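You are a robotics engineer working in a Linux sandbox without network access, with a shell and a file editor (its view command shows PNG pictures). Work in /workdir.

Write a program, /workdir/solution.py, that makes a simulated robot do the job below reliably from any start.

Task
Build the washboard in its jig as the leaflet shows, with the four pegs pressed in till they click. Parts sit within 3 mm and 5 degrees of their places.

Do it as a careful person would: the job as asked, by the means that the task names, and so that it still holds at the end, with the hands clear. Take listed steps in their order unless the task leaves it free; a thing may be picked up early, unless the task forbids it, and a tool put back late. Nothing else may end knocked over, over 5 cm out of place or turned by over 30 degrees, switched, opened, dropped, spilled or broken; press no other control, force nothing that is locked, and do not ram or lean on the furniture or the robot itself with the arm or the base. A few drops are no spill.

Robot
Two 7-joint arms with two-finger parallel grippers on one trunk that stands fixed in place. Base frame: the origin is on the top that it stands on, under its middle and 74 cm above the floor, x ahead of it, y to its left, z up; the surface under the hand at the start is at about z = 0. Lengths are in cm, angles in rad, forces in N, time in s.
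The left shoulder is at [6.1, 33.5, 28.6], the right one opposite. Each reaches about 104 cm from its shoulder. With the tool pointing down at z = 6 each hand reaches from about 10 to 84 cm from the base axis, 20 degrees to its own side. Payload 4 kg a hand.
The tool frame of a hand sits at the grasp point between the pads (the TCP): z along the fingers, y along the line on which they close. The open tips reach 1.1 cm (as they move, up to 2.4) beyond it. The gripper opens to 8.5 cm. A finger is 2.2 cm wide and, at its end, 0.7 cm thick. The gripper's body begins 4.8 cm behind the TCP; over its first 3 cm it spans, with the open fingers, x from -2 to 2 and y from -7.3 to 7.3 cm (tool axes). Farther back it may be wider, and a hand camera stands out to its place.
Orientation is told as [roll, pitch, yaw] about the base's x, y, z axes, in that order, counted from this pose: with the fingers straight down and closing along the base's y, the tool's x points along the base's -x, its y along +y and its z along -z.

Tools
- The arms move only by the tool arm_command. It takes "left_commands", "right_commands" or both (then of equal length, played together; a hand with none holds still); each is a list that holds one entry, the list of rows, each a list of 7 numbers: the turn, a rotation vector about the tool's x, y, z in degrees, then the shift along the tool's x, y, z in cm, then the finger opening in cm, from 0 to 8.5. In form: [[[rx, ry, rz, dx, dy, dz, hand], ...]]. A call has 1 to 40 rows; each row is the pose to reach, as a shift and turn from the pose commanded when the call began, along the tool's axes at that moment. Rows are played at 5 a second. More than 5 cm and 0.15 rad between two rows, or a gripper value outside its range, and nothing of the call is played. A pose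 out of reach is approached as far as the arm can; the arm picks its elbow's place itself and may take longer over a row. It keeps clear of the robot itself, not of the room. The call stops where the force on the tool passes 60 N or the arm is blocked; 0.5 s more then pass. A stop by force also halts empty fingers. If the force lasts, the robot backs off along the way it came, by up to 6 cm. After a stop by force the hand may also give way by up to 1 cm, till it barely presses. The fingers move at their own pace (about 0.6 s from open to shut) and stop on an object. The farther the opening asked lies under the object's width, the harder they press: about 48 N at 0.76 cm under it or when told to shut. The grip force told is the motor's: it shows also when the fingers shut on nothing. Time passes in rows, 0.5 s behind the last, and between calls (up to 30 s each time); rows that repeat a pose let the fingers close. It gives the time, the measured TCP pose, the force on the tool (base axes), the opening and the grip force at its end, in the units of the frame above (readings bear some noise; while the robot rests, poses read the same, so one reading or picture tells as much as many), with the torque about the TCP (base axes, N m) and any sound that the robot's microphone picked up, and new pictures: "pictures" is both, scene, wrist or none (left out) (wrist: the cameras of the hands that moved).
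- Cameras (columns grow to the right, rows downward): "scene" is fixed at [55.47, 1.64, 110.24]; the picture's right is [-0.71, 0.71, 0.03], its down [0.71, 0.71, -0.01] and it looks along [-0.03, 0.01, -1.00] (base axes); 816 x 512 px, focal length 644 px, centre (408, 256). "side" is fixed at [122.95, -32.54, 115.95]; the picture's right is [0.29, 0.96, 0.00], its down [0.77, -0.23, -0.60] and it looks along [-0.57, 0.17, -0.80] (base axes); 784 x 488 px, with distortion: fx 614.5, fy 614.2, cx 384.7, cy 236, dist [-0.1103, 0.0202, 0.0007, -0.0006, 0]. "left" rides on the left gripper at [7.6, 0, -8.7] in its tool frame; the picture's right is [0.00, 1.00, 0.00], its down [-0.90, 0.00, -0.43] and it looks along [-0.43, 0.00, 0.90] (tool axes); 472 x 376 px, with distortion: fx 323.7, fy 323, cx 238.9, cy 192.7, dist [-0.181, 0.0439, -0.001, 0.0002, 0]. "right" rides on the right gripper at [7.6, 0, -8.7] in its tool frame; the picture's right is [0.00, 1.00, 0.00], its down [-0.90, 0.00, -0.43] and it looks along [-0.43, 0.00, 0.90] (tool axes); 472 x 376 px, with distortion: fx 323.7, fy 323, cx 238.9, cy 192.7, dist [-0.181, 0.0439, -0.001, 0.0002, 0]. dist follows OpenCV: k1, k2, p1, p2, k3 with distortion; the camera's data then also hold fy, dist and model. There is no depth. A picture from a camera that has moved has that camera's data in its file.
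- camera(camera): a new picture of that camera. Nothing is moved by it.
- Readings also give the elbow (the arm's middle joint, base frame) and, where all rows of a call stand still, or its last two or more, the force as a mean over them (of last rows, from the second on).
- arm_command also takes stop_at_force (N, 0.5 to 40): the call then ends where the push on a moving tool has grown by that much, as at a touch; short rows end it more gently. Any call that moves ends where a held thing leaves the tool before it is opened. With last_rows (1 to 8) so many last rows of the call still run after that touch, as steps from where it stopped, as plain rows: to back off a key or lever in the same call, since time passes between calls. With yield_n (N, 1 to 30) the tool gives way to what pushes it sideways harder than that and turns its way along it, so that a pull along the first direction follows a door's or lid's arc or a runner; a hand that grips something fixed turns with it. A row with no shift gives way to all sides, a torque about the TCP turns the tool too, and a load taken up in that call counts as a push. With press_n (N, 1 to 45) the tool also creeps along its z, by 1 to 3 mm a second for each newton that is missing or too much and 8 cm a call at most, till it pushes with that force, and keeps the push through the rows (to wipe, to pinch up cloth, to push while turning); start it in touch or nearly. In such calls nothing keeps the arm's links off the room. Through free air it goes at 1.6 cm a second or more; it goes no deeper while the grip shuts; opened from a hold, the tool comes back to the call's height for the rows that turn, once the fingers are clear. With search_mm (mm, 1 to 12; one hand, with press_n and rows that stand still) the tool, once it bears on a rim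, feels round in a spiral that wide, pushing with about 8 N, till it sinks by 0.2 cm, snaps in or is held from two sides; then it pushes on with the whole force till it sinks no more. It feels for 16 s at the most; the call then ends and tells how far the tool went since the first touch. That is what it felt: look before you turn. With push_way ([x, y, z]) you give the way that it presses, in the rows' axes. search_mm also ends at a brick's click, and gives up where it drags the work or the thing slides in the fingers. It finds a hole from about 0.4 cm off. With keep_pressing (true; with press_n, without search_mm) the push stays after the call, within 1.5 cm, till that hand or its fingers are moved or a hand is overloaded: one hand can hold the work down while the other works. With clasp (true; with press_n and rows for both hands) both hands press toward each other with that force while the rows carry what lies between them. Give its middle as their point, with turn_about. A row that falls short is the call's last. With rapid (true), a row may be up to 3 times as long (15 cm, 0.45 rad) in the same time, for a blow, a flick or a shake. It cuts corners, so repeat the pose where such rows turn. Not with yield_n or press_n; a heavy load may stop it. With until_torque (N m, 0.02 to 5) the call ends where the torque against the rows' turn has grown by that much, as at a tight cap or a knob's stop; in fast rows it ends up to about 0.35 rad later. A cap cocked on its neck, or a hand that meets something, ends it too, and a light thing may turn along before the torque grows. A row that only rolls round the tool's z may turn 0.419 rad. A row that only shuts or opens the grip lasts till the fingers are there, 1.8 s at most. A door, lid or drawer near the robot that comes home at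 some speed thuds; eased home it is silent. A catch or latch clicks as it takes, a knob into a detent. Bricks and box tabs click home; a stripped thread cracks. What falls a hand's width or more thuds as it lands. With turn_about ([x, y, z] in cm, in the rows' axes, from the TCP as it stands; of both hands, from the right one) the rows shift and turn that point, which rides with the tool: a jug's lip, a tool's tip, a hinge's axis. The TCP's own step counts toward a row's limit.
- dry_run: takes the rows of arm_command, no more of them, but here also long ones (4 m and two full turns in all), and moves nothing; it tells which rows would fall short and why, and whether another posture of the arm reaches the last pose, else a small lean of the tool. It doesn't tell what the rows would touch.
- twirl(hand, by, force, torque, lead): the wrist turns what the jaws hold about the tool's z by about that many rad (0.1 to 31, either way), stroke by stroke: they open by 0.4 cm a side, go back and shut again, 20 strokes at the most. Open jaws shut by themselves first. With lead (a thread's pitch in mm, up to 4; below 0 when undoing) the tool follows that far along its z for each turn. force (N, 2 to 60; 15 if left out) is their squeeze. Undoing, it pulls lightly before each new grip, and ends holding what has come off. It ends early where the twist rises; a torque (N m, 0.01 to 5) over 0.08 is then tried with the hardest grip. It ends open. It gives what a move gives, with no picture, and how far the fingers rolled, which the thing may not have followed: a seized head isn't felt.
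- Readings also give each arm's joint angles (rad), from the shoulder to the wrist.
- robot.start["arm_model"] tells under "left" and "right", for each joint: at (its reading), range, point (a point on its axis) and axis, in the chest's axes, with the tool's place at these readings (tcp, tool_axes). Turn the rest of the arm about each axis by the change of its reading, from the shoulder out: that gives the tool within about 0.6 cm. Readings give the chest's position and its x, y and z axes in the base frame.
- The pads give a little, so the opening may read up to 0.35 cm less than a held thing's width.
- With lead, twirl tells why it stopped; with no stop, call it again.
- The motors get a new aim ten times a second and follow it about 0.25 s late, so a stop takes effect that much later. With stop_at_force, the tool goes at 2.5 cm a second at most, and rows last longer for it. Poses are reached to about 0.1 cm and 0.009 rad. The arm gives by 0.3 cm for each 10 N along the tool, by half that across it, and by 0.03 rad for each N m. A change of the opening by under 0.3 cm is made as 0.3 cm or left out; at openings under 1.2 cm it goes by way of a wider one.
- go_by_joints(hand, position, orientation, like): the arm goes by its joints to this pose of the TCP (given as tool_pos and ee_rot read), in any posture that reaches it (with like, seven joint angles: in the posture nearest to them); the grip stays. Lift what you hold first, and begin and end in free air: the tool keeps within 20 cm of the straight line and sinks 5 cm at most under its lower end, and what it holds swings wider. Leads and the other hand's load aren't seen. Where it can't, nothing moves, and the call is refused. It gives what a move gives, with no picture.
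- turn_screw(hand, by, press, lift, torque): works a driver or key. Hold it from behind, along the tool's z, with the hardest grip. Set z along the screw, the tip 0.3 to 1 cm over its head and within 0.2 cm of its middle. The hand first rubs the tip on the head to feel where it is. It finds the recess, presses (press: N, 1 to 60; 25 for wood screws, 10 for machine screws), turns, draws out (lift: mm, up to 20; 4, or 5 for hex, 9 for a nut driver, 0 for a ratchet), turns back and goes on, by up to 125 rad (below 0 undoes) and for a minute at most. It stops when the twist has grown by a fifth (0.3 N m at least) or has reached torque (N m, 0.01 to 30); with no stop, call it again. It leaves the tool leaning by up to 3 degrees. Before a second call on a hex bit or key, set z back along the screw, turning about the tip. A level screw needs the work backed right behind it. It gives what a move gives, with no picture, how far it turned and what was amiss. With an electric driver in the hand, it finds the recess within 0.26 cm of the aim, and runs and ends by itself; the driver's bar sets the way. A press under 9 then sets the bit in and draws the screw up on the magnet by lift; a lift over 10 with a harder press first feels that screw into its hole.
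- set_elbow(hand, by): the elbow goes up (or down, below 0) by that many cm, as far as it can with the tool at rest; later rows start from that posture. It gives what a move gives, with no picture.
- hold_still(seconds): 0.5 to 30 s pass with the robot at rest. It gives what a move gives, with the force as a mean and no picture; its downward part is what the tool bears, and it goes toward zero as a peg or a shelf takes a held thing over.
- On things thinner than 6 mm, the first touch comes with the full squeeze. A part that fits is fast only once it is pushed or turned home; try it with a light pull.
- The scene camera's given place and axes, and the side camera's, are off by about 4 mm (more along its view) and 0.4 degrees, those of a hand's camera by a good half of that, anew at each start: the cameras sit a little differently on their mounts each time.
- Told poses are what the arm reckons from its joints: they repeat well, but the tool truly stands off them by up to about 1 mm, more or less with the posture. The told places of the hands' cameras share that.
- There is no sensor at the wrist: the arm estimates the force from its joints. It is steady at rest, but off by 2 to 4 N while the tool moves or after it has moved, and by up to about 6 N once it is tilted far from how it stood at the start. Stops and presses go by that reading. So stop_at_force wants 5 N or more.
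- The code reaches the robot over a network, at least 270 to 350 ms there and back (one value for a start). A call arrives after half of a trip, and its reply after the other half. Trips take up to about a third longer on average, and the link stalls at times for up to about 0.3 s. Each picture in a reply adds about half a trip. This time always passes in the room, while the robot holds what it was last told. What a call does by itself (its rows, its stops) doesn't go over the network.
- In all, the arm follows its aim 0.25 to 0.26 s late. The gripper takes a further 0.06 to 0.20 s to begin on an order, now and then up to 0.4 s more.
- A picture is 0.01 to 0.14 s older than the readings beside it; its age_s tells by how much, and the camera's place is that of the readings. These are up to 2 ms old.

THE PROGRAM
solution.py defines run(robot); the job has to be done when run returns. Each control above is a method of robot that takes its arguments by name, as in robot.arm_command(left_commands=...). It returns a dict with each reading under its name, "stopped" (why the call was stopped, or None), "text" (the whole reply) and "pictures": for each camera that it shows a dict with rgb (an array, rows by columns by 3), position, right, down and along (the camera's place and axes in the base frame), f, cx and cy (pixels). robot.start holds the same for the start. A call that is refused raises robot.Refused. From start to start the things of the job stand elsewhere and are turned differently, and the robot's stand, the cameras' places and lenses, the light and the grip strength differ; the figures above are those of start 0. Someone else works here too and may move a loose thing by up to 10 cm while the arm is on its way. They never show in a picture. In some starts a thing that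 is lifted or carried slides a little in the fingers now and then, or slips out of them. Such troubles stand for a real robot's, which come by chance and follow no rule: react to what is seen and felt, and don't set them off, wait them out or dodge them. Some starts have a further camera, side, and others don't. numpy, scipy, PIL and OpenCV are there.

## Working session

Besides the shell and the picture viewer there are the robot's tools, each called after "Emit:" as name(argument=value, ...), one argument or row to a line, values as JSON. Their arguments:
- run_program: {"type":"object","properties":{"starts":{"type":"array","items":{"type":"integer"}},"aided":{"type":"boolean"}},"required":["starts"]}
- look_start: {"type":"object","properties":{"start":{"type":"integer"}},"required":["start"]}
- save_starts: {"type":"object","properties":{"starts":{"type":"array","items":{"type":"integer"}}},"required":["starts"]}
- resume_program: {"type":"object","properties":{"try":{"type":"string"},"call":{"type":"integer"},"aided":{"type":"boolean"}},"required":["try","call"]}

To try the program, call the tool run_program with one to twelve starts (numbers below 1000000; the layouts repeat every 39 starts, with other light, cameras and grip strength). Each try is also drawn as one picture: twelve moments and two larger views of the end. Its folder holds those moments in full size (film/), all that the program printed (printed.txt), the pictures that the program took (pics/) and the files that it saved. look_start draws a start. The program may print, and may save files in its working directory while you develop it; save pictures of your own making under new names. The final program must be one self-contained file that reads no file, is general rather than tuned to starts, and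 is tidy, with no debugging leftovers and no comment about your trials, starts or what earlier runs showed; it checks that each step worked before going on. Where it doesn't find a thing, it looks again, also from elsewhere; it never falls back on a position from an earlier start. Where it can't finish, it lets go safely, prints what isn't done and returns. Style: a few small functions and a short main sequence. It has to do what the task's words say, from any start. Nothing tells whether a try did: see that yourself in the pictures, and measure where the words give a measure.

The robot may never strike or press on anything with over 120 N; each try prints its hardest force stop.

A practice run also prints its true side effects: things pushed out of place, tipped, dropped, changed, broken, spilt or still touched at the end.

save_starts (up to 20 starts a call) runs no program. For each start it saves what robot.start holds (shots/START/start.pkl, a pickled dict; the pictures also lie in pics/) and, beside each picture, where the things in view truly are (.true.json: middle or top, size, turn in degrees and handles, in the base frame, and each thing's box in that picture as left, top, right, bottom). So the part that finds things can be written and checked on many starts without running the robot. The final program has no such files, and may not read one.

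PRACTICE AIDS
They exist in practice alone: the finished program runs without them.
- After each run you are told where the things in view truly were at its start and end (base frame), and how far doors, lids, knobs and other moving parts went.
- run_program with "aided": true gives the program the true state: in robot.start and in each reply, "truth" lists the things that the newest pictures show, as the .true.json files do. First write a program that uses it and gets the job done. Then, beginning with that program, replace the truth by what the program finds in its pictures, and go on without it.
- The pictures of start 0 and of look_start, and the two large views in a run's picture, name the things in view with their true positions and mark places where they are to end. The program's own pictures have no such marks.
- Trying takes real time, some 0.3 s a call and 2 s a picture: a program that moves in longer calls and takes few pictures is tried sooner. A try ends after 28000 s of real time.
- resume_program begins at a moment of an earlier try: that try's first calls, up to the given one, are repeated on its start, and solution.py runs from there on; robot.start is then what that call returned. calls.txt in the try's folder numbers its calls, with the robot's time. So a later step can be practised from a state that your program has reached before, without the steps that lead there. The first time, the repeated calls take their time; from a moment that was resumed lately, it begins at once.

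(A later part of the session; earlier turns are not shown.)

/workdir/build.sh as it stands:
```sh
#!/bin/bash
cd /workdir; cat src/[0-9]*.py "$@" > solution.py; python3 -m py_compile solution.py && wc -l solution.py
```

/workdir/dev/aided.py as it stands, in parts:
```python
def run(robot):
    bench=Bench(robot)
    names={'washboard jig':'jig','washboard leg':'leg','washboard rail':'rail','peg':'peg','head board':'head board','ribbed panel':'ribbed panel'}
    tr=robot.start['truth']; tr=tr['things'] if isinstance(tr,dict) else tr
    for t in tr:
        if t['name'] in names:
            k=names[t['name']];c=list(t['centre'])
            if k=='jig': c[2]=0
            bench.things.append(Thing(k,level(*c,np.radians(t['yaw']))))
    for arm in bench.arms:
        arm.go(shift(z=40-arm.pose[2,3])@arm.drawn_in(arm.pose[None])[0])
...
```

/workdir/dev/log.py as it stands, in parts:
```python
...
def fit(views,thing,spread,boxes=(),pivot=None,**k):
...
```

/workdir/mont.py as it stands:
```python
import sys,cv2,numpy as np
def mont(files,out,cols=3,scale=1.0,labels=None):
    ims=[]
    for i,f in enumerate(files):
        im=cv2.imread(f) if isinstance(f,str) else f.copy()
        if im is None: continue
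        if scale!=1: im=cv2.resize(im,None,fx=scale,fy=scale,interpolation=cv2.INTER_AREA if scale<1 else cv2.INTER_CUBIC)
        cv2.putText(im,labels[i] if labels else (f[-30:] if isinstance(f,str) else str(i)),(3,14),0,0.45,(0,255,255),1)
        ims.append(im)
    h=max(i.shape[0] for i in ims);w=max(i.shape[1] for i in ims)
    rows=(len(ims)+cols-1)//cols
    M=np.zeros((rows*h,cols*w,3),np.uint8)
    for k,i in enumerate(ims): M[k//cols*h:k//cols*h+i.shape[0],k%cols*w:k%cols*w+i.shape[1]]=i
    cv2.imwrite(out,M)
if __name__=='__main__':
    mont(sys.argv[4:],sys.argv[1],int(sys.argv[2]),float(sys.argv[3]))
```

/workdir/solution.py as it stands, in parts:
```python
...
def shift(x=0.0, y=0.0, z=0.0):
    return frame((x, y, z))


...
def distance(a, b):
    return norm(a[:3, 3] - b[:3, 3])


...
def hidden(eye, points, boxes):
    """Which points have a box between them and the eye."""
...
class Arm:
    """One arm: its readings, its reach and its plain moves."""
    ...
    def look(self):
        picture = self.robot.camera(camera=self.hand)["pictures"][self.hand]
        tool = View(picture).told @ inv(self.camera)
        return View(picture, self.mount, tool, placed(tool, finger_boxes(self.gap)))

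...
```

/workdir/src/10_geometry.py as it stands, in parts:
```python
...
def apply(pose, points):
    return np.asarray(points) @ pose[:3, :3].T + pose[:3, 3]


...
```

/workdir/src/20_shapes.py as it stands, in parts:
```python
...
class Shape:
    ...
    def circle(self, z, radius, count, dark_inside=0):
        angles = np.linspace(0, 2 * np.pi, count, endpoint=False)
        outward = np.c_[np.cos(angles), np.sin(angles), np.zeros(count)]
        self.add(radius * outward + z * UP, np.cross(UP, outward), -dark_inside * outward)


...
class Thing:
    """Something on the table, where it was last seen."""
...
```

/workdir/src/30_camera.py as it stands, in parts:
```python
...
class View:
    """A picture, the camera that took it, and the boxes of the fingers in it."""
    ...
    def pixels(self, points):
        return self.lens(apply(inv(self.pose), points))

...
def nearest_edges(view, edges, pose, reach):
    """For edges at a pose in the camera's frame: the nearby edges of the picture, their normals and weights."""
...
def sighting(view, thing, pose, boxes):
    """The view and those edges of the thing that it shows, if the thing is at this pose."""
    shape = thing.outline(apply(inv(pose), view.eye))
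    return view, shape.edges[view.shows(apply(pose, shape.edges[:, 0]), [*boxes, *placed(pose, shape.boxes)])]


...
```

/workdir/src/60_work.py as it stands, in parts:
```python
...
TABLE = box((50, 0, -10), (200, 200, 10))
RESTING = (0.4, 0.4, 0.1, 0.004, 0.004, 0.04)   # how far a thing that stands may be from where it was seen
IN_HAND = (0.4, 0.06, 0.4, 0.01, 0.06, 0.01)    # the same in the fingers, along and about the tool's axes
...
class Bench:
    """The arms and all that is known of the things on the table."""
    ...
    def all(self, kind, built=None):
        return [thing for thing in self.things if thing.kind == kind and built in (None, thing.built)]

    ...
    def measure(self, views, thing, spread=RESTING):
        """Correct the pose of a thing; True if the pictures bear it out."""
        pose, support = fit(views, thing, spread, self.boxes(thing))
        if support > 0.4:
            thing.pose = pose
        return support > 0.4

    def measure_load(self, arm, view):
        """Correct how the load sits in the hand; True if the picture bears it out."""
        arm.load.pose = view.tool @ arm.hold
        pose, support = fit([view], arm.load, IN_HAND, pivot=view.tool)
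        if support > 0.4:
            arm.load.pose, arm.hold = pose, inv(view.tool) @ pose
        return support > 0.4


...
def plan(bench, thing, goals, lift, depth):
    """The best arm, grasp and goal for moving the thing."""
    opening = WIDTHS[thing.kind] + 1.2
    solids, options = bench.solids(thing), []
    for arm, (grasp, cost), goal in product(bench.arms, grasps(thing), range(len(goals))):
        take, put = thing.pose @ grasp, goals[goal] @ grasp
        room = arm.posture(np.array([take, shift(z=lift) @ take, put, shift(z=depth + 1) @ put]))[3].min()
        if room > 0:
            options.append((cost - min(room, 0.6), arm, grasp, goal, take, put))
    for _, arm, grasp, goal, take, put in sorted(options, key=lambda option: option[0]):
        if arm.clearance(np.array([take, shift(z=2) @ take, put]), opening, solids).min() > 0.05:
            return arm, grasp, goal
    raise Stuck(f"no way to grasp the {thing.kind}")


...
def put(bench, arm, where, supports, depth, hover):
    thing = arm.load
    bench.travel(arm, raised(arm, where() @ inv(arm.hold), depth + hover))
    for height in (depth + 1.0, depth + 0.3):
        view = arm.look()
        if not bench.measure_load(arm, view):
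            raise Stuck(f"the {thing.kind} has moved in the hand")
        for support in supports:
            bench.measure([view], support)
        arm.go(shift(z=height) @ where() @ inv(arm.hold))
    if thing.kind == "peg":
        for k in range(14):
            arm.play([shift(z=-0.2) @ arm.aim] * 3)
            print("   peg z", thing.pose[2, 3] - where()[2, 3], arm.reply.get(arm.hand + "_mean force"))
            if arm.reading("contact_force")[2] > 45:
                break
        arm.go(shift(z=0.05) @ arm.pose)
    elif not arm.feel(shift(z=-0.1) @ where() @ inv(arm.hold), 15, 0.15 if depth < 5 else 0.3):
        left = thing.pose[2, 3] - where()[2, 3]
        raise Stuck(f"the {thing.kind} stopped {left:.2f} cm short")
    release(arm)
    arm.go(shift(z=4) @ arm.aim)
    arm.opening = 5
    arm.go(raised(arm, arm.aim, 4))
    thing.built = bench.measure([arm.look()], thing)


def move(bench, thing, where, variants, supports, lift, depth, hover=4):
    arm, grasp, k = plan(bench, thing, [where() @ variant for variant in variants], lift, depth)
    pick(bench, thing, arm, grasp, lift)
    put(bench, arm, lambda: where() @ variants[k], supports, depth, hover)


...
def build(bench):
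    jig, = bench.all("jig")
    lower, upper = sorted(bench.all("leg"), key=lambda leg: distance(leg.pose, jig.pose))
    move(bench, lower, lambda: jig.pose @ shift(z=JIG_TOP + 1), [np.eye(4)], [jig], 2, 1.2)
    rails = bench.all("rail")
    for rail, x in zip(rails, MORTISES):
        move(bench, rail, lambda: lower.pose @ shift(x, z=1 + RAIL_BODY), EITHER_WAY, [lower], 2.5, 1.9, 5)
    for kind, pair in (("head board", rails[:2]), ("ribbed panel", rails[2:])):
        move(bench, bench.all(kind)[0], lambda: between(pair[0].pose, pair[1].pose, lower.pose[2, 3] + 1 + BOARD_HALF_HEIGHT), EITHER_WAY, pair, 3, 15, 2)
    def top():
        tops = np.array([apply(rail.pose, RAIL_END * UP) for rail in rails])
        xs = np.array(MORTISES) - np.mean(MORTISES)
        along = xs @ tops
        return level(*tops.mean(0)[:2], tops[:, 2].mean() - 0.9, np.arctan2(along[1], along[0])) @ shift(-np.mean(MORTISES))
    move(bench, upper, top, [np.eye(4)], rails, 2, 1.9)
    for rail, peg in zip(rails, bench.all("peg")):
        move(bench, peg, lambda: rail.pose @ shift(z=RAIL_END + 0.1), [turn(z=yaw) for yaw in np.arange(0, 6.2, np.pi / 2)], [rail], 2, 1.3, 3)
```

```bash
cd /workdir; sed -n 20,75p runs/012_start12/printed.txt | cut -c1-200; cat > showfit.py <<'EOF'
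import sys,pickle,numpy as np,cv2,glob,os
src=''.join(open(f).read() for f in sorted(glob.glob('/workdir/src/[0-9]*.py')))
exec(src)
from mont import mont
def loadview(d,n):
    r=pickle.load(open(f'{d}/view{n:03d}.pkl','rb'));v=View(r['pic'],r['mount'],r['tool'],r['fingers']);v.pic=r['pic'];v.n=n;return v
def bgr(im): return np.clip(im,0,255).astype(np.uint8)[:,:,::-1].copy()
def draw(v,items,z=2,im=None):
    if im is None: im=cv2.resize(bgr(v.pic['rgb']),None,fx=z,fy=z,interpolation=cv2.INTER_CUBIC)
    for th,pose,boxes in items:
        _,e=sighting(v,th,pose,boxes)
        if not len(e): continue
        uv,n,w=nearest_edges(v,e,inv(v.pose)@pose,2);p=v.pixels(apply(pose,e[:,0]))
        for a,b,c in zip(p,uv,w):
            cv2.circle(im,tuple(((a+.5)*z*16-8).astype(int)),20,(0,255,0) if np.linalg.norm(a-b)<.8 and c>.2 else (255,0,255),-1,cv2.LINE_AA,4)
    return im
if __name__=='__main__':
    d=glob.glob(f'/workdir/runs/{sys.argv[1]}*')[0];F=pickle.load(open(d+'/fits.pkl','rb'));ims=[];L=[]
    for a in sys.argv[2:]:
        fs=[F[int(k)-1] for k in a.split('+')]
        v=loadview(d,fs[0]['views'][0]);ims.append(draw(v,[(Thing(f['kind'],f['pose']),f['pose'],f['boxes']) for f in fs],2));L.append(a)
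    mont(ims,'/workdir/v/a.png',2 if len(ims)>1 else 1,.8 if len(ims)>1 else 1,L)
EOF
python3 showfit.py 012 19 20+21 22+23 18
```

```text
  t92 l n9 [58.93 -0.64 3.51 | lean -0.1 -0.1 yaw 90.4] err[-0.03 -0.03 -0.02|0.1 0.2 0.0] F[2.1, 0.1, 2.4] gap 4.44/0 q3=0.2 q7=1.1 {'stop_at_force': 10} 
  t93 l n3 [58.89 -0.63 3.52 | lean 0.3 0.1 yaw 90.5] err[-0.04 0.01 -0.03|-0.1 -0.2 -0.0] F[1.7, -0.2, 0.8] gap 3.19/36 q3=0.2 q7=1.1  
  t94 l n3 [58.99 -0.69 5.47 | lean 0.4 0.1 yaw 90.5] err[0.02 -0.08 0.02|-0.1 -0.3 -0.1] F[0.1, -1.0, -1.3] gap 3.19/36 q3=0.2 q7=1.1  
  t97 l n10 [46.01 -2.95 8.94 | lean 0.3 0.1 yaw 90.1] err[-0.01 -0.01 -0.05|-0.0 -0.1 -0.1] F[1.8, 0.7, -1.7] gap 3.19/36 q3=0.2 q7=1.0  
    fit#2 leg INHAND views [10] sup 0.79 -> [45.99 -2.98 7.20 | 0.0 0.1 90.1] delta [-0.09 -0.02 0.03 | -0.2 0.2 -0.0]
    fit#3 jig views [10] sup 0.68 -> [45.97 -3.00 -0.01 | -0.0 0.0 90.1] delta [-0.00 0.03 -0.01 | -0.0 0.0 0.1]
  t99 l n3 [45.88 -3.04 5.91 | lean 0.3 0.1 yaw 90.1] err[-0.01 0.08 0.00|-0.2 0.1 -0.0] F[0.5, -0.5, 0.0] gap 3.19/36 q3=0.2 q7=1.0  
    fit#4 leg INHAND views [11] sup 0.77 -> [45.90 -3.07 4.23 | 0.3 0.0 90.1] delta [0.00 -0.00 -0.03 | -0.1 -0.2 0.0]
    fit#5 jig views [11] sup 0.91 -> [45.98 -3.00 -0.03 | -0.0 0.0 90.0] delta [-0.00 -0.01 -0.02 | 0.0 0.0 -0.1]
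  t101 l n2 [45.99 -3.06 5.17 | lean 0.0 -0.6 yaw 90.0] err[0.01 -0.02 -0.01|0.4 0.2 -0.0] F[0.8, -0.1, -0.3] gap 3.19/35 q3=0.2 q7=1.0  
  t104 l n11 [46.00 -3.07 3.72 | lean 0.3 0.0 yaw 90.1] err[0.02 -0.03 -0.16|-0.2 -0.1 -0.1] F[1.0, 1.3, 3.1] gap 3.19/36 q3=0.2 q7=1.0 {'stop_at_force': 15} 
  t106 l n3 [45.98 -3.07 3.72 | lean 0.2 0.0 yaw 90.1] err[0.02 -0.01 -0.16|-0.2 -0.1 -0.1] F[1.2, 0.5, 1.2] gap 4.40/0 q3=0.2 q7=1.0  
  t108 l n3 [45.98 -3.00 7.59 | lean 0.2 0.0 yaw 90.1] err[-0.05 -0.01 -0.03|-0.2 -0.1 -0.1] F[1.7, -0.5, 0.2] gap 4.40/0 q3=0.2 q7=1.0  
  t109 l n3 [45.95 -3.02 11.55 | lean 0.2 0.0 yaw 90.1] err[-0.01 0.02 0.02|-0.1 -0.0 -0.0] F[1.7, -0.1, -0.3] gap 4.99/0 q3=0.2 q7=0.9  
    fit#6 leg views [12] sup 0.76 -> [45.99 -3.07 2.04 | 0.2 0.1 90.1] delta [-0.06 -0.00 0.01 | -0.0 -0.0 0.1]
  t118 l n32 [40.31 41.41 39.93 | lean 0.1 -0.2 yaw 90.0] err[0.02 0.00 0.07|0.2 -0.1 0.0] F[0.7, -1.1, -0.2] gap 4.99/0 q3=0.5 q7=1.9  
  t127 r n34 [59.05 -36.29 23.49 | lean 0.0 0.0 yaw 90.0] err[0.09 0.05 0.01|0.0 0.0 -0.0] F[0.3, -0.4, -0.1] gap 4.93/0 q3=0.9 q7=-1.1  
    fit#7 rail views [13] sup 0.86 -> [59.10 -36.20 9.38 | -0.0 -0.1 90.3] delta [0.00 -0.00 -0.02 | -0.0 -0.0 0.3]
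  t129 r n3 [59.07 -36.23 20.42 | lean -0.0 0.1 yaw 90.0] err[0.03 0.03 0.06|-0.2 0.0 0.3] F[-0.7, -0.8, 1.8] gap 3.63/0 q3=0.8 q7=-1.1  
  t133 r n15 [59.11 -36.19 14.44 | lean -0.0 0.1 yaw 90.5] err[-0.01 -0.01 0.04|-0.2 0.0 -0.2] F[-0.6, -0.8, 0.2] gap 3.63/0 q3=0.8 q7=-1.1 {'stop_at_force': 10} 
  t134 r n3 [59.11 -36.18 14.45 | lean -0.0 0.1 yaw 90.5] err[-0.02 -0.01 0.03|-0.2 0.0 -0.2] F[-0.8, -0.8, 0.6] gap 2.40/36 q3=0.8 q7=-1.1  
  t136 r n4 [59.03 -36.21 17.00 | lean -0.0 0.1 yaw 90.5] err[0.01 0.07 -0.02|-0.2 0.0 -0.2] F[0.8, -0.9, 1.1] gap 2.40/36 q3=0.8 q7=-1.1  
  t140 r n13 [46.05 -18.26 21.39 | lean -0.1 0.4 yaw 90.4] err[-0.01 0.04 0.11|-0.0 0.2 -0.1] F[1.4, -0.9, 0.5] gap 2.40/36 q3=0.9 q7=-1.5  
    fit#8 rail INHAND views [14] sup 0.64 -> [46.03 -18.35 16.49 | 0.1 -0.1 90.4] delta [0.01 -0.08 -0.14 | 0.2 -0.2 -0.2]
    fit#9 leg views [14] sup 1.00 -> [46.01 -3.05 2.06 | 0.2 0.1 90.0] delta [0.03 -0.01 0.01 | -0.0 0.0 -0.2]
  t141 r n3 [45.97 -18.29 17.38 | lean -0.2 0.5 yaw 89.9] err[0.07 0.00 -0.00|0.1 0.1 0.1] F[-1.3, -1.7, 0.5] gap 2.40/36 q3=0.9 q7=-1.5  
    fit#10 rail INHAND views [15] sup 0.77 -> [45.95 -18.39 12.42 | 0.1 0.1 90.0] delta [0.01 0.00 -0.00 | -0.0 0.1 -0.0]
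    fit#11 leg views [15] sup 0.91 -> [46.00 -3.07 2.07 | 0.2 0.1 90.1] delta [-0.03 0.01 0.02 | -0.0 0.0 0.1]
  t143 r n2 [45.97 -18.21 16.72 | lean -0.2 0.5 yaw 89.9] err[-0.03 0.01 -0.03|0.1 0.1 0.1] F[-2.2, -0.6, -0.2] gap 2.40/36 q3=0.9 q7=-1.5  
  t147 r n16 [46.05 -18.18 14.55 | lean -0.1 0.4 yaw 89.9] err[-0.06 -0.07 -0.16|0.2 0.0 0.1] F[0.1, -0.4, 3.9] gap 2.40/36 q3=0.8 q7=-1.4 {'stop_at_force': 15} 
  t149 r n3 [46.05 -18.18 14.39 | lean -0.1 0.5 yaw 89.9] err[-0.06 -0.07 0.00|0.1 0.0 0.1] F[0.9, -0.3, 2.6] gap 3.61/0 q3=0.8 q7=-1.4  
  t150 r n3 [45.97 -18.24 18.41 | lean -0.1 0.5 yaw 90.0] err[0.00 0.01 -0.02|0.1 0.0 0.0] F[0.0, -1.3, 0.4] gap 3.61/0 q3=0.9 q7=-1.5  
  t152 r n3 [46.04 -18.26 22.40 | lean -0.1 0.5 yaw 90.0] err[0.02 -0.06 -0.00|0.0 0.0 0.0] F[-0.3, -2.0, 0.5] gap 4.99/0 q3=0.9 q7=-1.5  
    fit#12 rail views [16] sup 0.82 -> [45.96 -18.26 9.52 | -0.0 0.1 90.0] delta [-0.04 0.15 0.06 | -0.1 0.1 0.0]
  t155 r n11 [52.73 -36.24 23.43 | lean 0.2 0.1 yaw 90.0] err[0.04 -0.03 0.07|-0.1 -0.2 -0.0] F[0.3, -0.9, 0.7] gap 4.99/0 q3=0.9 q7=-1.1  
    fit#13 rail views [17] sup 0.76 -> [52.70 -36.21 9.38 | -0.0 -0.0 90.4] delta [-0.01 -0.00 -0.02 | -0.0 -0.0 0.4]
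  t157 r n3 [52.70 -36.22 20.48 | lean 0.2 0.1 yaw 90.0] err[0.01 0.00 0.00|-0.2 -0.2 0.3] F[-0.4, 0.4, 0.6] gap 3.61/0 q3=0.9 q7=-1.1  
  t161 r n15 [52.68 -36.21 14.46 | lean 0.2 0.1 yaw 90.5] err[-0.00 0.02 0.02|-0.2 -0.2 -0.2] F[-0.2, -0.8, 1.7] gap 3.61/0 q3=0.8 q7=-1.0 {'stop_at_force': 10} 
  t163 r n3 [52.67 -36.16 14.49 | lean -0.2 -0.1 yaw 90.5] err[-0.05 0.03 -0.01|0.1 0.2 -0.2] F[-0.8, -0.2, 1.2] gap 2.40/36 q3=0.8 q7=-1.0  
  t164 r n4 [52.69 -36.13 17.00 | lean -0.2 -0.1 yaw 90.5] err[-0.08 0.01 -0.02|0.1 0.2 -0.2] F[-0.4, -1.5, -0.5] gap 2.40/36 q3=0.9 q7=-1.0  
  t170 r n24 [45.95 -11.03 21.54 | lean -0.2 -0.1 yaw 90.5] err[0.00 0.09 0.04|0.2 0.0 -0.3] F[1.6, -2.3, -0.3] gap 2.40/36 q3=0.9 q7=-1.7  
    fit#14 rail INHAND views [18] sup 0.77 -> [45.96 -11.04 16.56 | 0.3 -0.3 90.3] delta [-0.05 -0.08 -0.14 | 0.1 -0.3 -0.0]
    fit#15 leg views [18] sup 0.60 -> [45.89 -3.07 2.05 | 0.2 0.1 90.4] delta [0.00 0.11 -0.03 | -0.0 -0.0 0.3]
  t172 r n3 [45.92 -11.10 17.40 | lean -0.2 0.1 yaw 90.5] err[0.02 -0.02 0.01|0.1 -0.2 0.1] F[-0.4, -2.4, 0.6] gap 2.40/36 q3=0.8 q7=-1.6  
    fit#16 rail INHAND views [19] sup 0.77 -> [45.92 -11.12 12.44 | 0.2 -0.1 90.2] delta [-0.00 0.00 0.01 | 0.1 0.1 0.2]
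    fit#17 leg views [19] sup 0.89 -> [45.86 -3.06 2.11 | 0.1 0.2 90.6] delta [0.01 0.02 0.06 | -0.0 0.1 0.2]
  t174 r n2 [45.95 -11.06 16.74 | lean -0.4 0.6 yaw 91.0] err[0.00 -0.05 0.05|-0.4 -0.0 -0.1] F[0.4, 0.0, 0.4] gap 2.40/36 q3=0.8 q7=-1.6  
  t178 r n16 [45.88 -11.06 14.60 | lean -0.5 0.1 yaw 90.9] err[0.00 0.02 -0.11|0.2 0.1 -0.0] F[2.4, -1.6, 1.8] gap 2.40/35 q3=0.8 q7=-1.6 {'stop_at_force': 15} 
  t179 r n3 [45.90 -11.07 14.49 | lean -0.5 0.1 yaw 90.9] err[0.01 0.00 -0.00|0.2 0.1 -0.0] F[0.1, -0.5, 1.0] gap 3.61/0 q3=0.8 q7=-1.6  
  t181 r n3 [45.87 -11.01 18.55 | lean -0.5 0.1 yaw 90.9] err[-0.05 0.03 -0.06|0.2 0.1 -0.0] F[-0.2, 0.1, 0.3] gap 3.61/0 q3=0.8 q7=-1.6  
  t182 r n3 [45.86 -11.07 22.53 | lean -0.5 -0.0 yaw 91.0] err[0.03 0.03 -0.02|0.2 0.1 -0.1] F[-0.5, -0.8, 0.9] gap 4.99/0 q3=0.9 q7=-1.7  
    fit#18 rail views [20] sup 0.90 -> [45.86 -11.15 9.52 | -0.0 0.1 91.1] delta [-0.07 0.12 0.01 | 0.0 -0.0 0.5]
  t186 r n14 [46.28 -36.24 23.51 | lean -0.2 0.1 yaw 90.1] err[0.04 0.02 -0.01|-0.1 0.2 -0.1] F[-0.3, -1.1, 1.2] gap 4.99/0 q3=0.9 q7=-1.1  
    fit#19 rail views [21] sup 0.84 -> [46.32 -36.18 9.39 | 0.0 -0.1 90.0] delta [0.02 -0.02 -0.01 | -0.0 -0.0 0.0]
  t188 r n3 [46.35 -36.20 20.43 | lean -0.2 0.1 yaw 90.1] err[0.01 -0.03 0.06|-0.2 0.3 -0.1] F[-2.1, -1.5, -0.1] gap 3.61/0 q3=0.9 q7=-1.1  
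  t192 r n15 [46.26 -36.10 14.48 | lean 0.2 -0.0 yaw 89.7] err[-0.09 0.06 0.01|-0.0 -0.1 0.3] F[0.1, -0.5, 0.4] gap 3.61/0 q3=0.8 q7=-1.0 {'stop_at_force': 10} 
```

View /workdir/v/a.png

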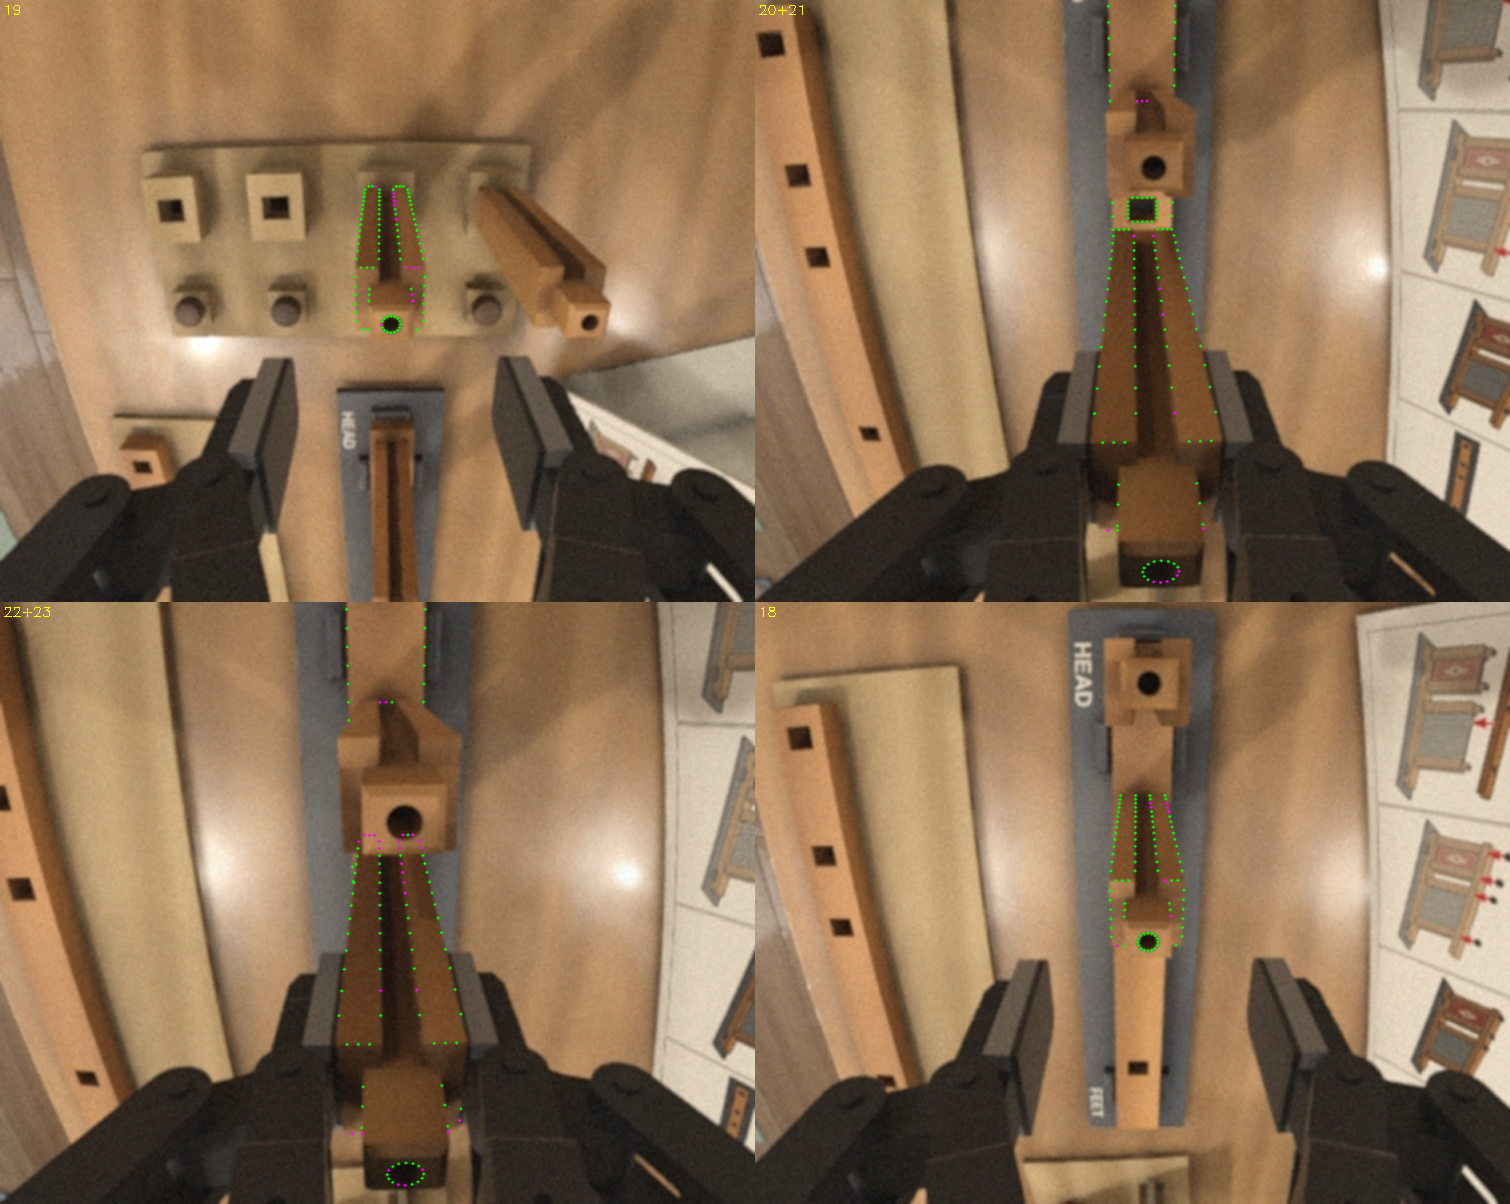

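```bash
cd /workdir && python3 - <<'EOF'
p='src/60_work.py';s=open(p).read()
s=s.replace("RESTING = (0.4, 0.4, 0.1, 0.004, 0.004, 0.04)","RESTING = (0.4, 0.4, 0.01, 0.0005, 0.0005, 0.04)")
s=s.replace("pose, support = fit([view], arm.load, IN_HAND, pivot=view.tool)","pose, support = fit([view], arm.load, IN_HAND, self.boxes(arm.load), pivot=view.tool)")
s=s.replace("""        if room > 0:
            options""","""        if room > 0:
            if thing.kind == "rail":
                cost += 2 * hidden((shift(z=2) @ put @ arm.camera)[:3, 3], apply(goals[goal], [[x, 0, -4.5] for x in (-1.3, 1.3)]), solids).mean()
            options""")
s=s.replace("""def move(bench, thing, where, variants, supports, lift, depth, hover=4):
""","""def move(bench, thing, where, variants, supports, lift, depth, hover=4):
    if thing.built:
        return
    checkpoint(bench)
""")
s=s.replace("    thing.built = bench.measure([arm.look()], thing)","    thing.pose = where()\n    bench.measure([arm.look()], thing, (0.4, 0.4, 0.1, 0.01, 0.01, 0.04))\n    thing.built = True")
s=s.replace("lower, upper = sorted(bench.all(\"leg\"), key=lambda leg: distance(leg.pose, jig.pose))","lower, upper = sorted(bench.all(\"leg\"), key=lambda leg: norm((leg.pose - jig.pose)[:2, 3]) + leg.pose[2, 3])")
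open(p,'w').write(s)
p='dev/log.py';s=open(p).read()
s+='''
class _Counted:
    def __init__(s,robot,n=0): s._r=robot;s.n=n;s.start=robot.start;s.Refused=robot.Refused
    def __getattr__(s,k):
        f=getattr(s._r,k)
        def g(*a,**kw):
            s.n+=1;return f(*a,**kw)
        return g
def checkpoint(bench):
    r=bench.robot
    def strip(o): return {k:v for k,v in vars(o).items() if k not in('robot','arms','shape')}
    things=[(t.kind,strip(t)) for t in bench.things]
    st=dict(things=things,arms=[{**strip(a),'reply':{k:v for k,v in a.reply.items() if k not in('pictures','truth')},'load':bench.things.index(a.load) if a.load else None} for a in bench.arms],n=r.n,bench={k:v for k,v in strip(bench).items() if k not in ('things','views')})
    _pk.dump(st,open('ck%03d.pkl'%r.n,'wb'));print('== checkpoint',r.n,[t.kind for t in bench.things if t.built][-1:])
def restore(robot,st):
    b=Bench.__new__(Bench);b.robot=_Counted(robot,st['n']);b.things=[];b.arms=[];b.views=[];vars(b).update(st.get('bench',{}))
    for k,d in st['things']:
        t=Thing(k,d['pose']);vars(t).update(d);b.things.append(t)
    for d in st['arms']:
        a=Arm.__new__(Arm);vars(a).update(d);a.robot=b.robot;a.load=None if d['load'] is None else b.things[d['load']];b.arms.append(a)
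    return b
'''
open(p,'w').write(s)
p='dev/aided.py';s=open(p).read()
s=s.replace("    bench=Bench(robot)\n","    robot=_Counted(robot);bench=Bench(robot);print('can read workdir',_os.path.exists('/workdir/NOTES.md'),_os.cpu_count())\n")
open(p,'w').write(s)
EOF
cat > resume.sh <<'EOF'
#!/bin/bash
# ./resume.sh RUNNUMBER CALL [extra dev files]: builds solution.py that restores the checkpoint and calls RESUME(bench) (default build)
cd /workdir; f=$(ls runs/$1*/ck$(printf %03d $2).pkl); shift; shift
python3 - "$f" <<'PY'
import sys,base64,zlib
b=base64.b64encode(zlib.compress(open(sys.argv[1],'rb').read())).decode()
open('/workdir/dev/_resume.py','w').write(f'''
def RESUME(bench): build(bench)
def run(robot):
    import base64,zlib
    bench=restore(robot,_pk.loads(zlib.decompress(base64.b64decode("{b}"))))
    try: RESUME(bench)
    except Stuck as e: print('STUCK',e)
''')
PY
./build.sh dev/log.py dev/_resume.py "$@"
EOF
chmod +x resume.sh
./build.sh dev/log.py dev/aided.py
```

```text
834 solution.py
```

Emit:
run_program(
  starts=[12,6],
  aided=true,
)

```text
start 12: the program ran to its end; ended at 296 s after 129 calls; force stops 0; side effects: wb head is still touched; picture: runs/013_start12/film.png
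truly, at the start (base frame, cm): washboard jig middle [46.0, -3.0, 1.0], turned 90.0 degrees; washboard leg middle [65.5, -0.6, 1.8], turned 90.0 degrees; washboard leg middle [58.9, -0.6, 1.8], turned 90.0 degrees; washboard rail middle [59.1, -36.2, 9.4], turned 90.0 degrees; washboard rail middle [52.7, -36.2, 9.4], turned 90.0 degrees; washboard rail middle [46.3, -36.2, 9.4], turned 90.0 degrees; washboard rail middle [39.9, -36.2, 9.4], turned 90.0 degrees; head board middle [52.3, 29.6, 7.3], turned 95.0 degrees; ribbed panel middle [44.1, 28.9, 7.3], turned 95.0 degrees; peg middle [59.1, -29.4, 2.2], turned 90.0 degrees; peg middle [52.7, -29.4, 2.2], turned 90.0 degrees; peg middle [46.3, -29.4, 2.2], turned 90.0 degrees; peg middle [39.9, -29.4, 2.2], turned 90.0 degrees; washboard leaflet middle [20.3, -3.7, 13.3], turned 102.0 degrees; rail board middle [49.5, -33.0, 1.5], turned 90.0 degrees; leg board middle [62.2, -0.6, 0.4], turned 90.0 degrees
truly, at the end (base frame, cm): washboard jig middle [46.0, -3.0, 1.0], turned 90.0 degrees; washboard leg middle [65.5, -0.6, 1.8], turned 90.0 degrees; washboard leg middle [45.9, -3.1, 2.0], turned 90.0 degrees; washboard rail middle [45.9, -18.3, 9.5], turned 90.0 degrees; washboard rail middle [45.9, -11.2, 9.5], turned 90.0 degrees; washboard rail middle [46.0, -6.1, 9.5], turned -90.0 degrees; washboard rail middle [45.9, 7.4, 9.5], turned 90.0 degrees; head board middle [46.0, -14.2, 24.1], turned -90.0 degrees; ribbed panel middle [44.4, 28.8, 7.3], turned 96.0 degrees; peg middle [59.1, -29.4, 2.2], turned 90.0 degrees; peg middle [52.7, -29.4, 2.2], turned 90.0 degrees; peg middle [46.3, -29.4, 2.2], turned 90.0 degrees; peg middle [39.9, -29.4, 2.2], turned 90.0 degrees; rail board middle [49.5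, -33.0, 1.5], turned 90.0 degrees; washboard leaflet middle [20.3, -3.7, 13.3], turned 102.0 degrees; leg board middle [62.2, -0.6, 0.4], turned 90.0 degrees
oint 113 ['rail']
  t263 r n35 [39.98 -41.61 39.87 | lean 0.2 0.2 yaw -90.1] err[-0.07 0.01 0.13|0.2 0.2 0.1] F[-0.1, 0.7, -1.3] gap 4.99/0 q3=0.7 q7=1.9  
  t273 l n38 [52.24 29.65 19.65 | lean 14.2 1.4 yaw -85.0] err[0.03 -0.06 0.11|0.1 -0.1 -0.0] F[1.5, -1.2, 1.0] gap 3.12/0 q3=0.8 q7=-1.6  
    fit#31 head board views [29] sup 0.53 -> [52.43 29.63 7.30 | -0.0 0.0 97.5] delta [0.01 -0.13 -0.00 | 0.0 0.0 2.5]
  t275 l n3 [52.41 29.67 16.12 | lean 14.1 2.1 yaw -82.6] err[0.01 -0.01 0.14|0.2 -0.1 0.1] F[0.7, -0.2, 0.8] gap 1.80/0 q3=0.8 q7=-1.6  
  t277 l n9 [52.43 29.63 12.74 | lean 14.1 2.1 yaw -82.6] err[0.00 -0.00 0.01|0.2 -0.1 0.1] F[0.5, -0.6, 0.3] gap 1.80/0 q3=0.8 q7=-1.6 {'stop_at_force': 10} 
  t279 l n3 [52.40 29.61 12.74 | lean 14.0 2.2 yaw -82.6] err[-0.01 -0.03 0.01|0.4 -0.1 0.1] F[0.0, -1.0, 0.8] gap 0.59/34 q3=0.8 q7=-1.6  
  t281 l n5 [52.51 29.61 15.74 | lean 14.2 2.0 yaw -82.6] err[-0.03 0.08 0.00|0.1 0.0 0.1] F[1.6, -0.3, -0.6] gap 0.59/34 q3=0.8 q7=-1.6  
  t290 l n38 [45.93 -14.71 31.81 | lean -14.2 -0.3 yaw 90.2] err[-0.01 -0.12 0.11|-0.1 -0.0 -0.1] F[1.1, 0.4, 0.1] gap 0.59/34 q3=-0.0 q7=0.8  
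    fit#32 head board INHAND views [30] sup 0.88 -> [45.92 -14.92 26.36 | -2.2 -2.1 -89.5] delta [-0.12 0.01 0.03 | 0.2 2.9 -0.1]
    fit#33 rail views [30] sup 0.74 -> [45.91 -18.23 9.54 | -0.0 0.1 89.5] delta [0.09 -0.05 0.00 | 0.0 -0.0 0.2]
    fit#34 rail views [30] sup 0.10 -> [45.83 -11.60 9.53 | 0.1 -0.1 90.0] delta [-0.52 0.00 -0.00 | -0.0 0.0 0.0]
  t292 l n2 [45.85 -14.75 30.92 | lean -11.1 -0.4 yaw 90.6] err[-0.01 0.00 0.05|0.1 -0.2 -0.1] F[0.2, -0.3, 1.4] gap 0.59/34 q3=-0.0 q7=0.8  
    fit#35 head board INHAND views [31] sup 0.79 -> [45.97 -15.02 25.63 | -0.9 -2.2 -89.3] delta [0.15 -0.01 -0.17 | 0.6 2.2 0.1]
    fit#36 rail views [31] sup 0.82 -> [45.94 -18.27 9.54 | -0.0 0.1 89.0] delta [-0.03 -0.03 0.00 | 0.0 0.0 -0.5]
    fit#37 rail views [31] sup 0.53 -> [45.90 -11.09 9.53 | 0.1 -0.1 90.2] delta [-0.00 -0.06 0.00 | -0.0 0.0 0.2]
  t294 l n2 [45.97 -14.69 30.02 | lean -9.1 0.5 yaw 90.3] err[0.02 -0.08 0.06|-0.1 0.0 -0.1] F[0.8, -0.2, 0.3] gap 0.59/34 q3=0.0 q7=0.8  
  t296 l n52 [45.99 -14.75 29.53 | lean -9.1 0.0 yaw 90.2] err[2.44 0.01 -14.65|0.4 0.0 0.1] F[1.7, -0.4, 2.0] gap 0.59/35 q3=-0.0 q7=0.8 {'stop_at_force': 15} stopped in row 7 (left hand): the force on the tool changed by as much as was asked; the commanded pose now lies on the row's line, as far along as the tool got
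STUCK the head board stopped 14.75 cm short

start 6: the program crashed; ended at 2 s after 1 calls; force stops 0; side effects: none; picture: runs/013_start6/film.png
truly, at the start (base frame, cm): washboard jig middle [45.2, -1.9, 1.0], turned 96.0 degrees; washboard leg middle [66.1, -2.9, 1.8], turned 94.0 degrees; washboard leg middle [59.5, -3.4, 1.8], turned 94.0 degrees; washboard rail middle [59.1, -36.2, 9.4], turned 90.0 degrees; washboard rail middle [52.7, -36.2, 9.4], turned 90.0 degrees; washboard rail middle [46.3, -36.2, 9.4], turned 90.0 degrees; washboard rail middle [39.9, -36.2, 9.4], turned 90.0 degrees; head board middle [51.9, 28.7, 7.3], turned 84.0 degrees; ribbed panel middle [43.7, 29.6, 7.3], turned 84.0 degrees; peg middle [59.1, -29.4, 2.2], turned 90.0 degrees; peg middle [52.7, -29.4, 2.2], turned 90.0 degrees; peg middle [46.3, -29.4, 2.2], turned 90.0 degrees; peg middle [39.9, -29.4, 2.2], turned 90.0 degrees; leg board middle [62.8, -3.1, 0.4], turned 94.0 degrees; rail board middle [49.5, -33.0, 1.5], turned 90.0 degrees; washboard leaflet middle [21.6, 3.9, 13.3], turned 79.0 degrees
truly, at the end (base frame, cm): washboard jig middle [45.2, -1.9, 1.0], turned 96.0 degrees; washboard leg middle [66.1, -2.9, 1.8], turned 94.0 degrees; washboard leg middle [59.5, -3.4, 1.8], turned 94.0 degrees; washboard rail middle [59.1, -36.2, 9.4], turned 90.0 degrees; washboard rail middle [52.7, -36.2, 9.4], turned 90.0 degrees; washboard rail middle [46.3, -36.2, 9.4], turned 90.0 degrees; washboard rail middle [39.9, -36.2, 9.4], turned 90.0 degrees; head board middle [51.9, 28.7, 7.3], turned 84.0 degrees; ribbed panel middle [43.7, 29.6, 7.3], turned 84.0 degrees; peg middle [59.1, -29.4, 2.2], turned 90.0 degrees; peg middle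 [52.7, -29.4, 2.2], turned 90.0 degrees; peg middle [46.3, -29.4, 2.2], turned 90.0 degrees; peg middle [39.9, -29.4, 2.2], turned 90.0 degrees; rail board middle [49.5, -33.0, 1.5], turned 90.0 degrees; leg board middle [62.8, -3.1, 0.4], turned 94.0 degrees; washboard leaflet middle [21.6, 3.9, 13.3], turned 79.0 degrees
can read workdir True 2
  t2 l n6 [53.72 -6.68 36.76 | lean -0.1 -0.1 yaw -0.0] err[0.15 0.04 3.24|0.2 -0.2 0.0] F[-0.5, 1.1, 1.0] gap 8.52/0 q3=-0.1 q7=2.4  left hand out of reach, approached as far as the arm can: row 4 (row 4: joint 6 at its end (1 is at the shoulder); short by 1.1 cm and 0.0 rad)
Traceback (most recent call last):
  File "solution.py", line 812, in run
    arm.go(shift(z=40-arm.pose[2,3])@arm.drawn_in(arm.pose[None])[0])
    ~~~~~~^^^^^^^^^^^^^^^^^^^^^^^^^^^^^^^^^^^^^^^^^^^^^^^^^^^^^^^^^^^
  File "solution.py", line 489, in go
    self.arrive(line(self.aim, pose, step))
    ~~~~~~~~~~~^^^^^^^^^^^^^^^^^^^^^^^^^^^^
  File "solution.py", line 484, in arrive
    raise Stuck(f"the {self.hand} arm was stopped on its way: {self.reply['stopped'] or 'out of reach'}")
<run_path>.Stuck: the left arm was stopped on its way: out of reach
```

View /workdir/v/a.png

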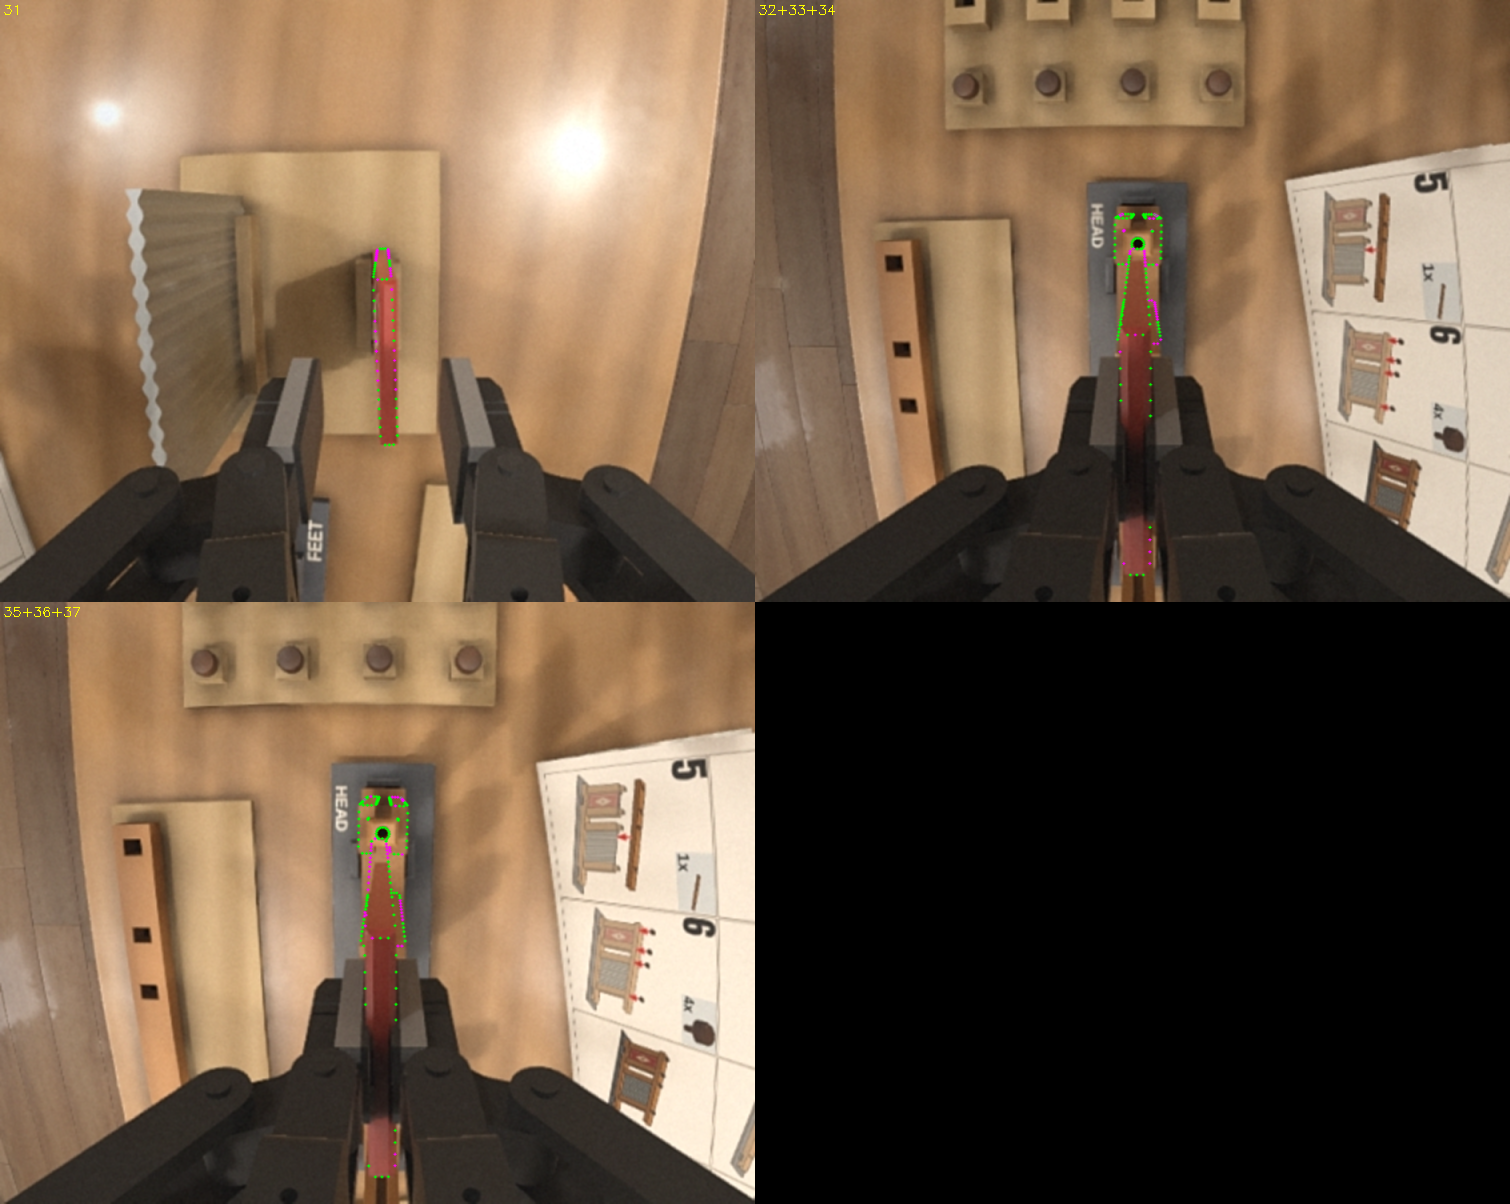

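```bash
cd /workdir && ls runs/013_start12/film runs/013_start12/pics | tail -30 | tr '\n' ' '; python3 - <<'EOF'
import cv2,glob
from mont import mont
fs=sorted(glob.glob('runs/013_start12/film/*.png'))
a=cv2.imread(fs[-1]);print(a.shape)
ps=sorted(glob.glob('runs/013_start12/pics/*left.png'))[-3:]
ims=[cv2.resize(cv2.imread(p)[110:376,170:310],None,fx=3,fy=3,interpolation=cv2.INTER_CUBIC) for p in ps]
mont(ims,'v/b.png',3,1)
mont(fs[-2:],'v/a.png',2,1)
EOF
```

```text
084_right.json 084_right.png 091_right.json 091_right.png 093_right.json 093_right.png 100_right.json 100_right.png 103_right.json 103_right.png 112_right.json 112_right.png 114_right.json 114_right.png 121_right.json 121_right.png 124_right.json 124_right.png 132_right.json 132_right.png 135_right.json 135_right.png 141_right.json 141_right.png 147_left.json 147_left.png 156_left.json 156_left.png 158_left.json 158_left.png (400, 640, 3)
```

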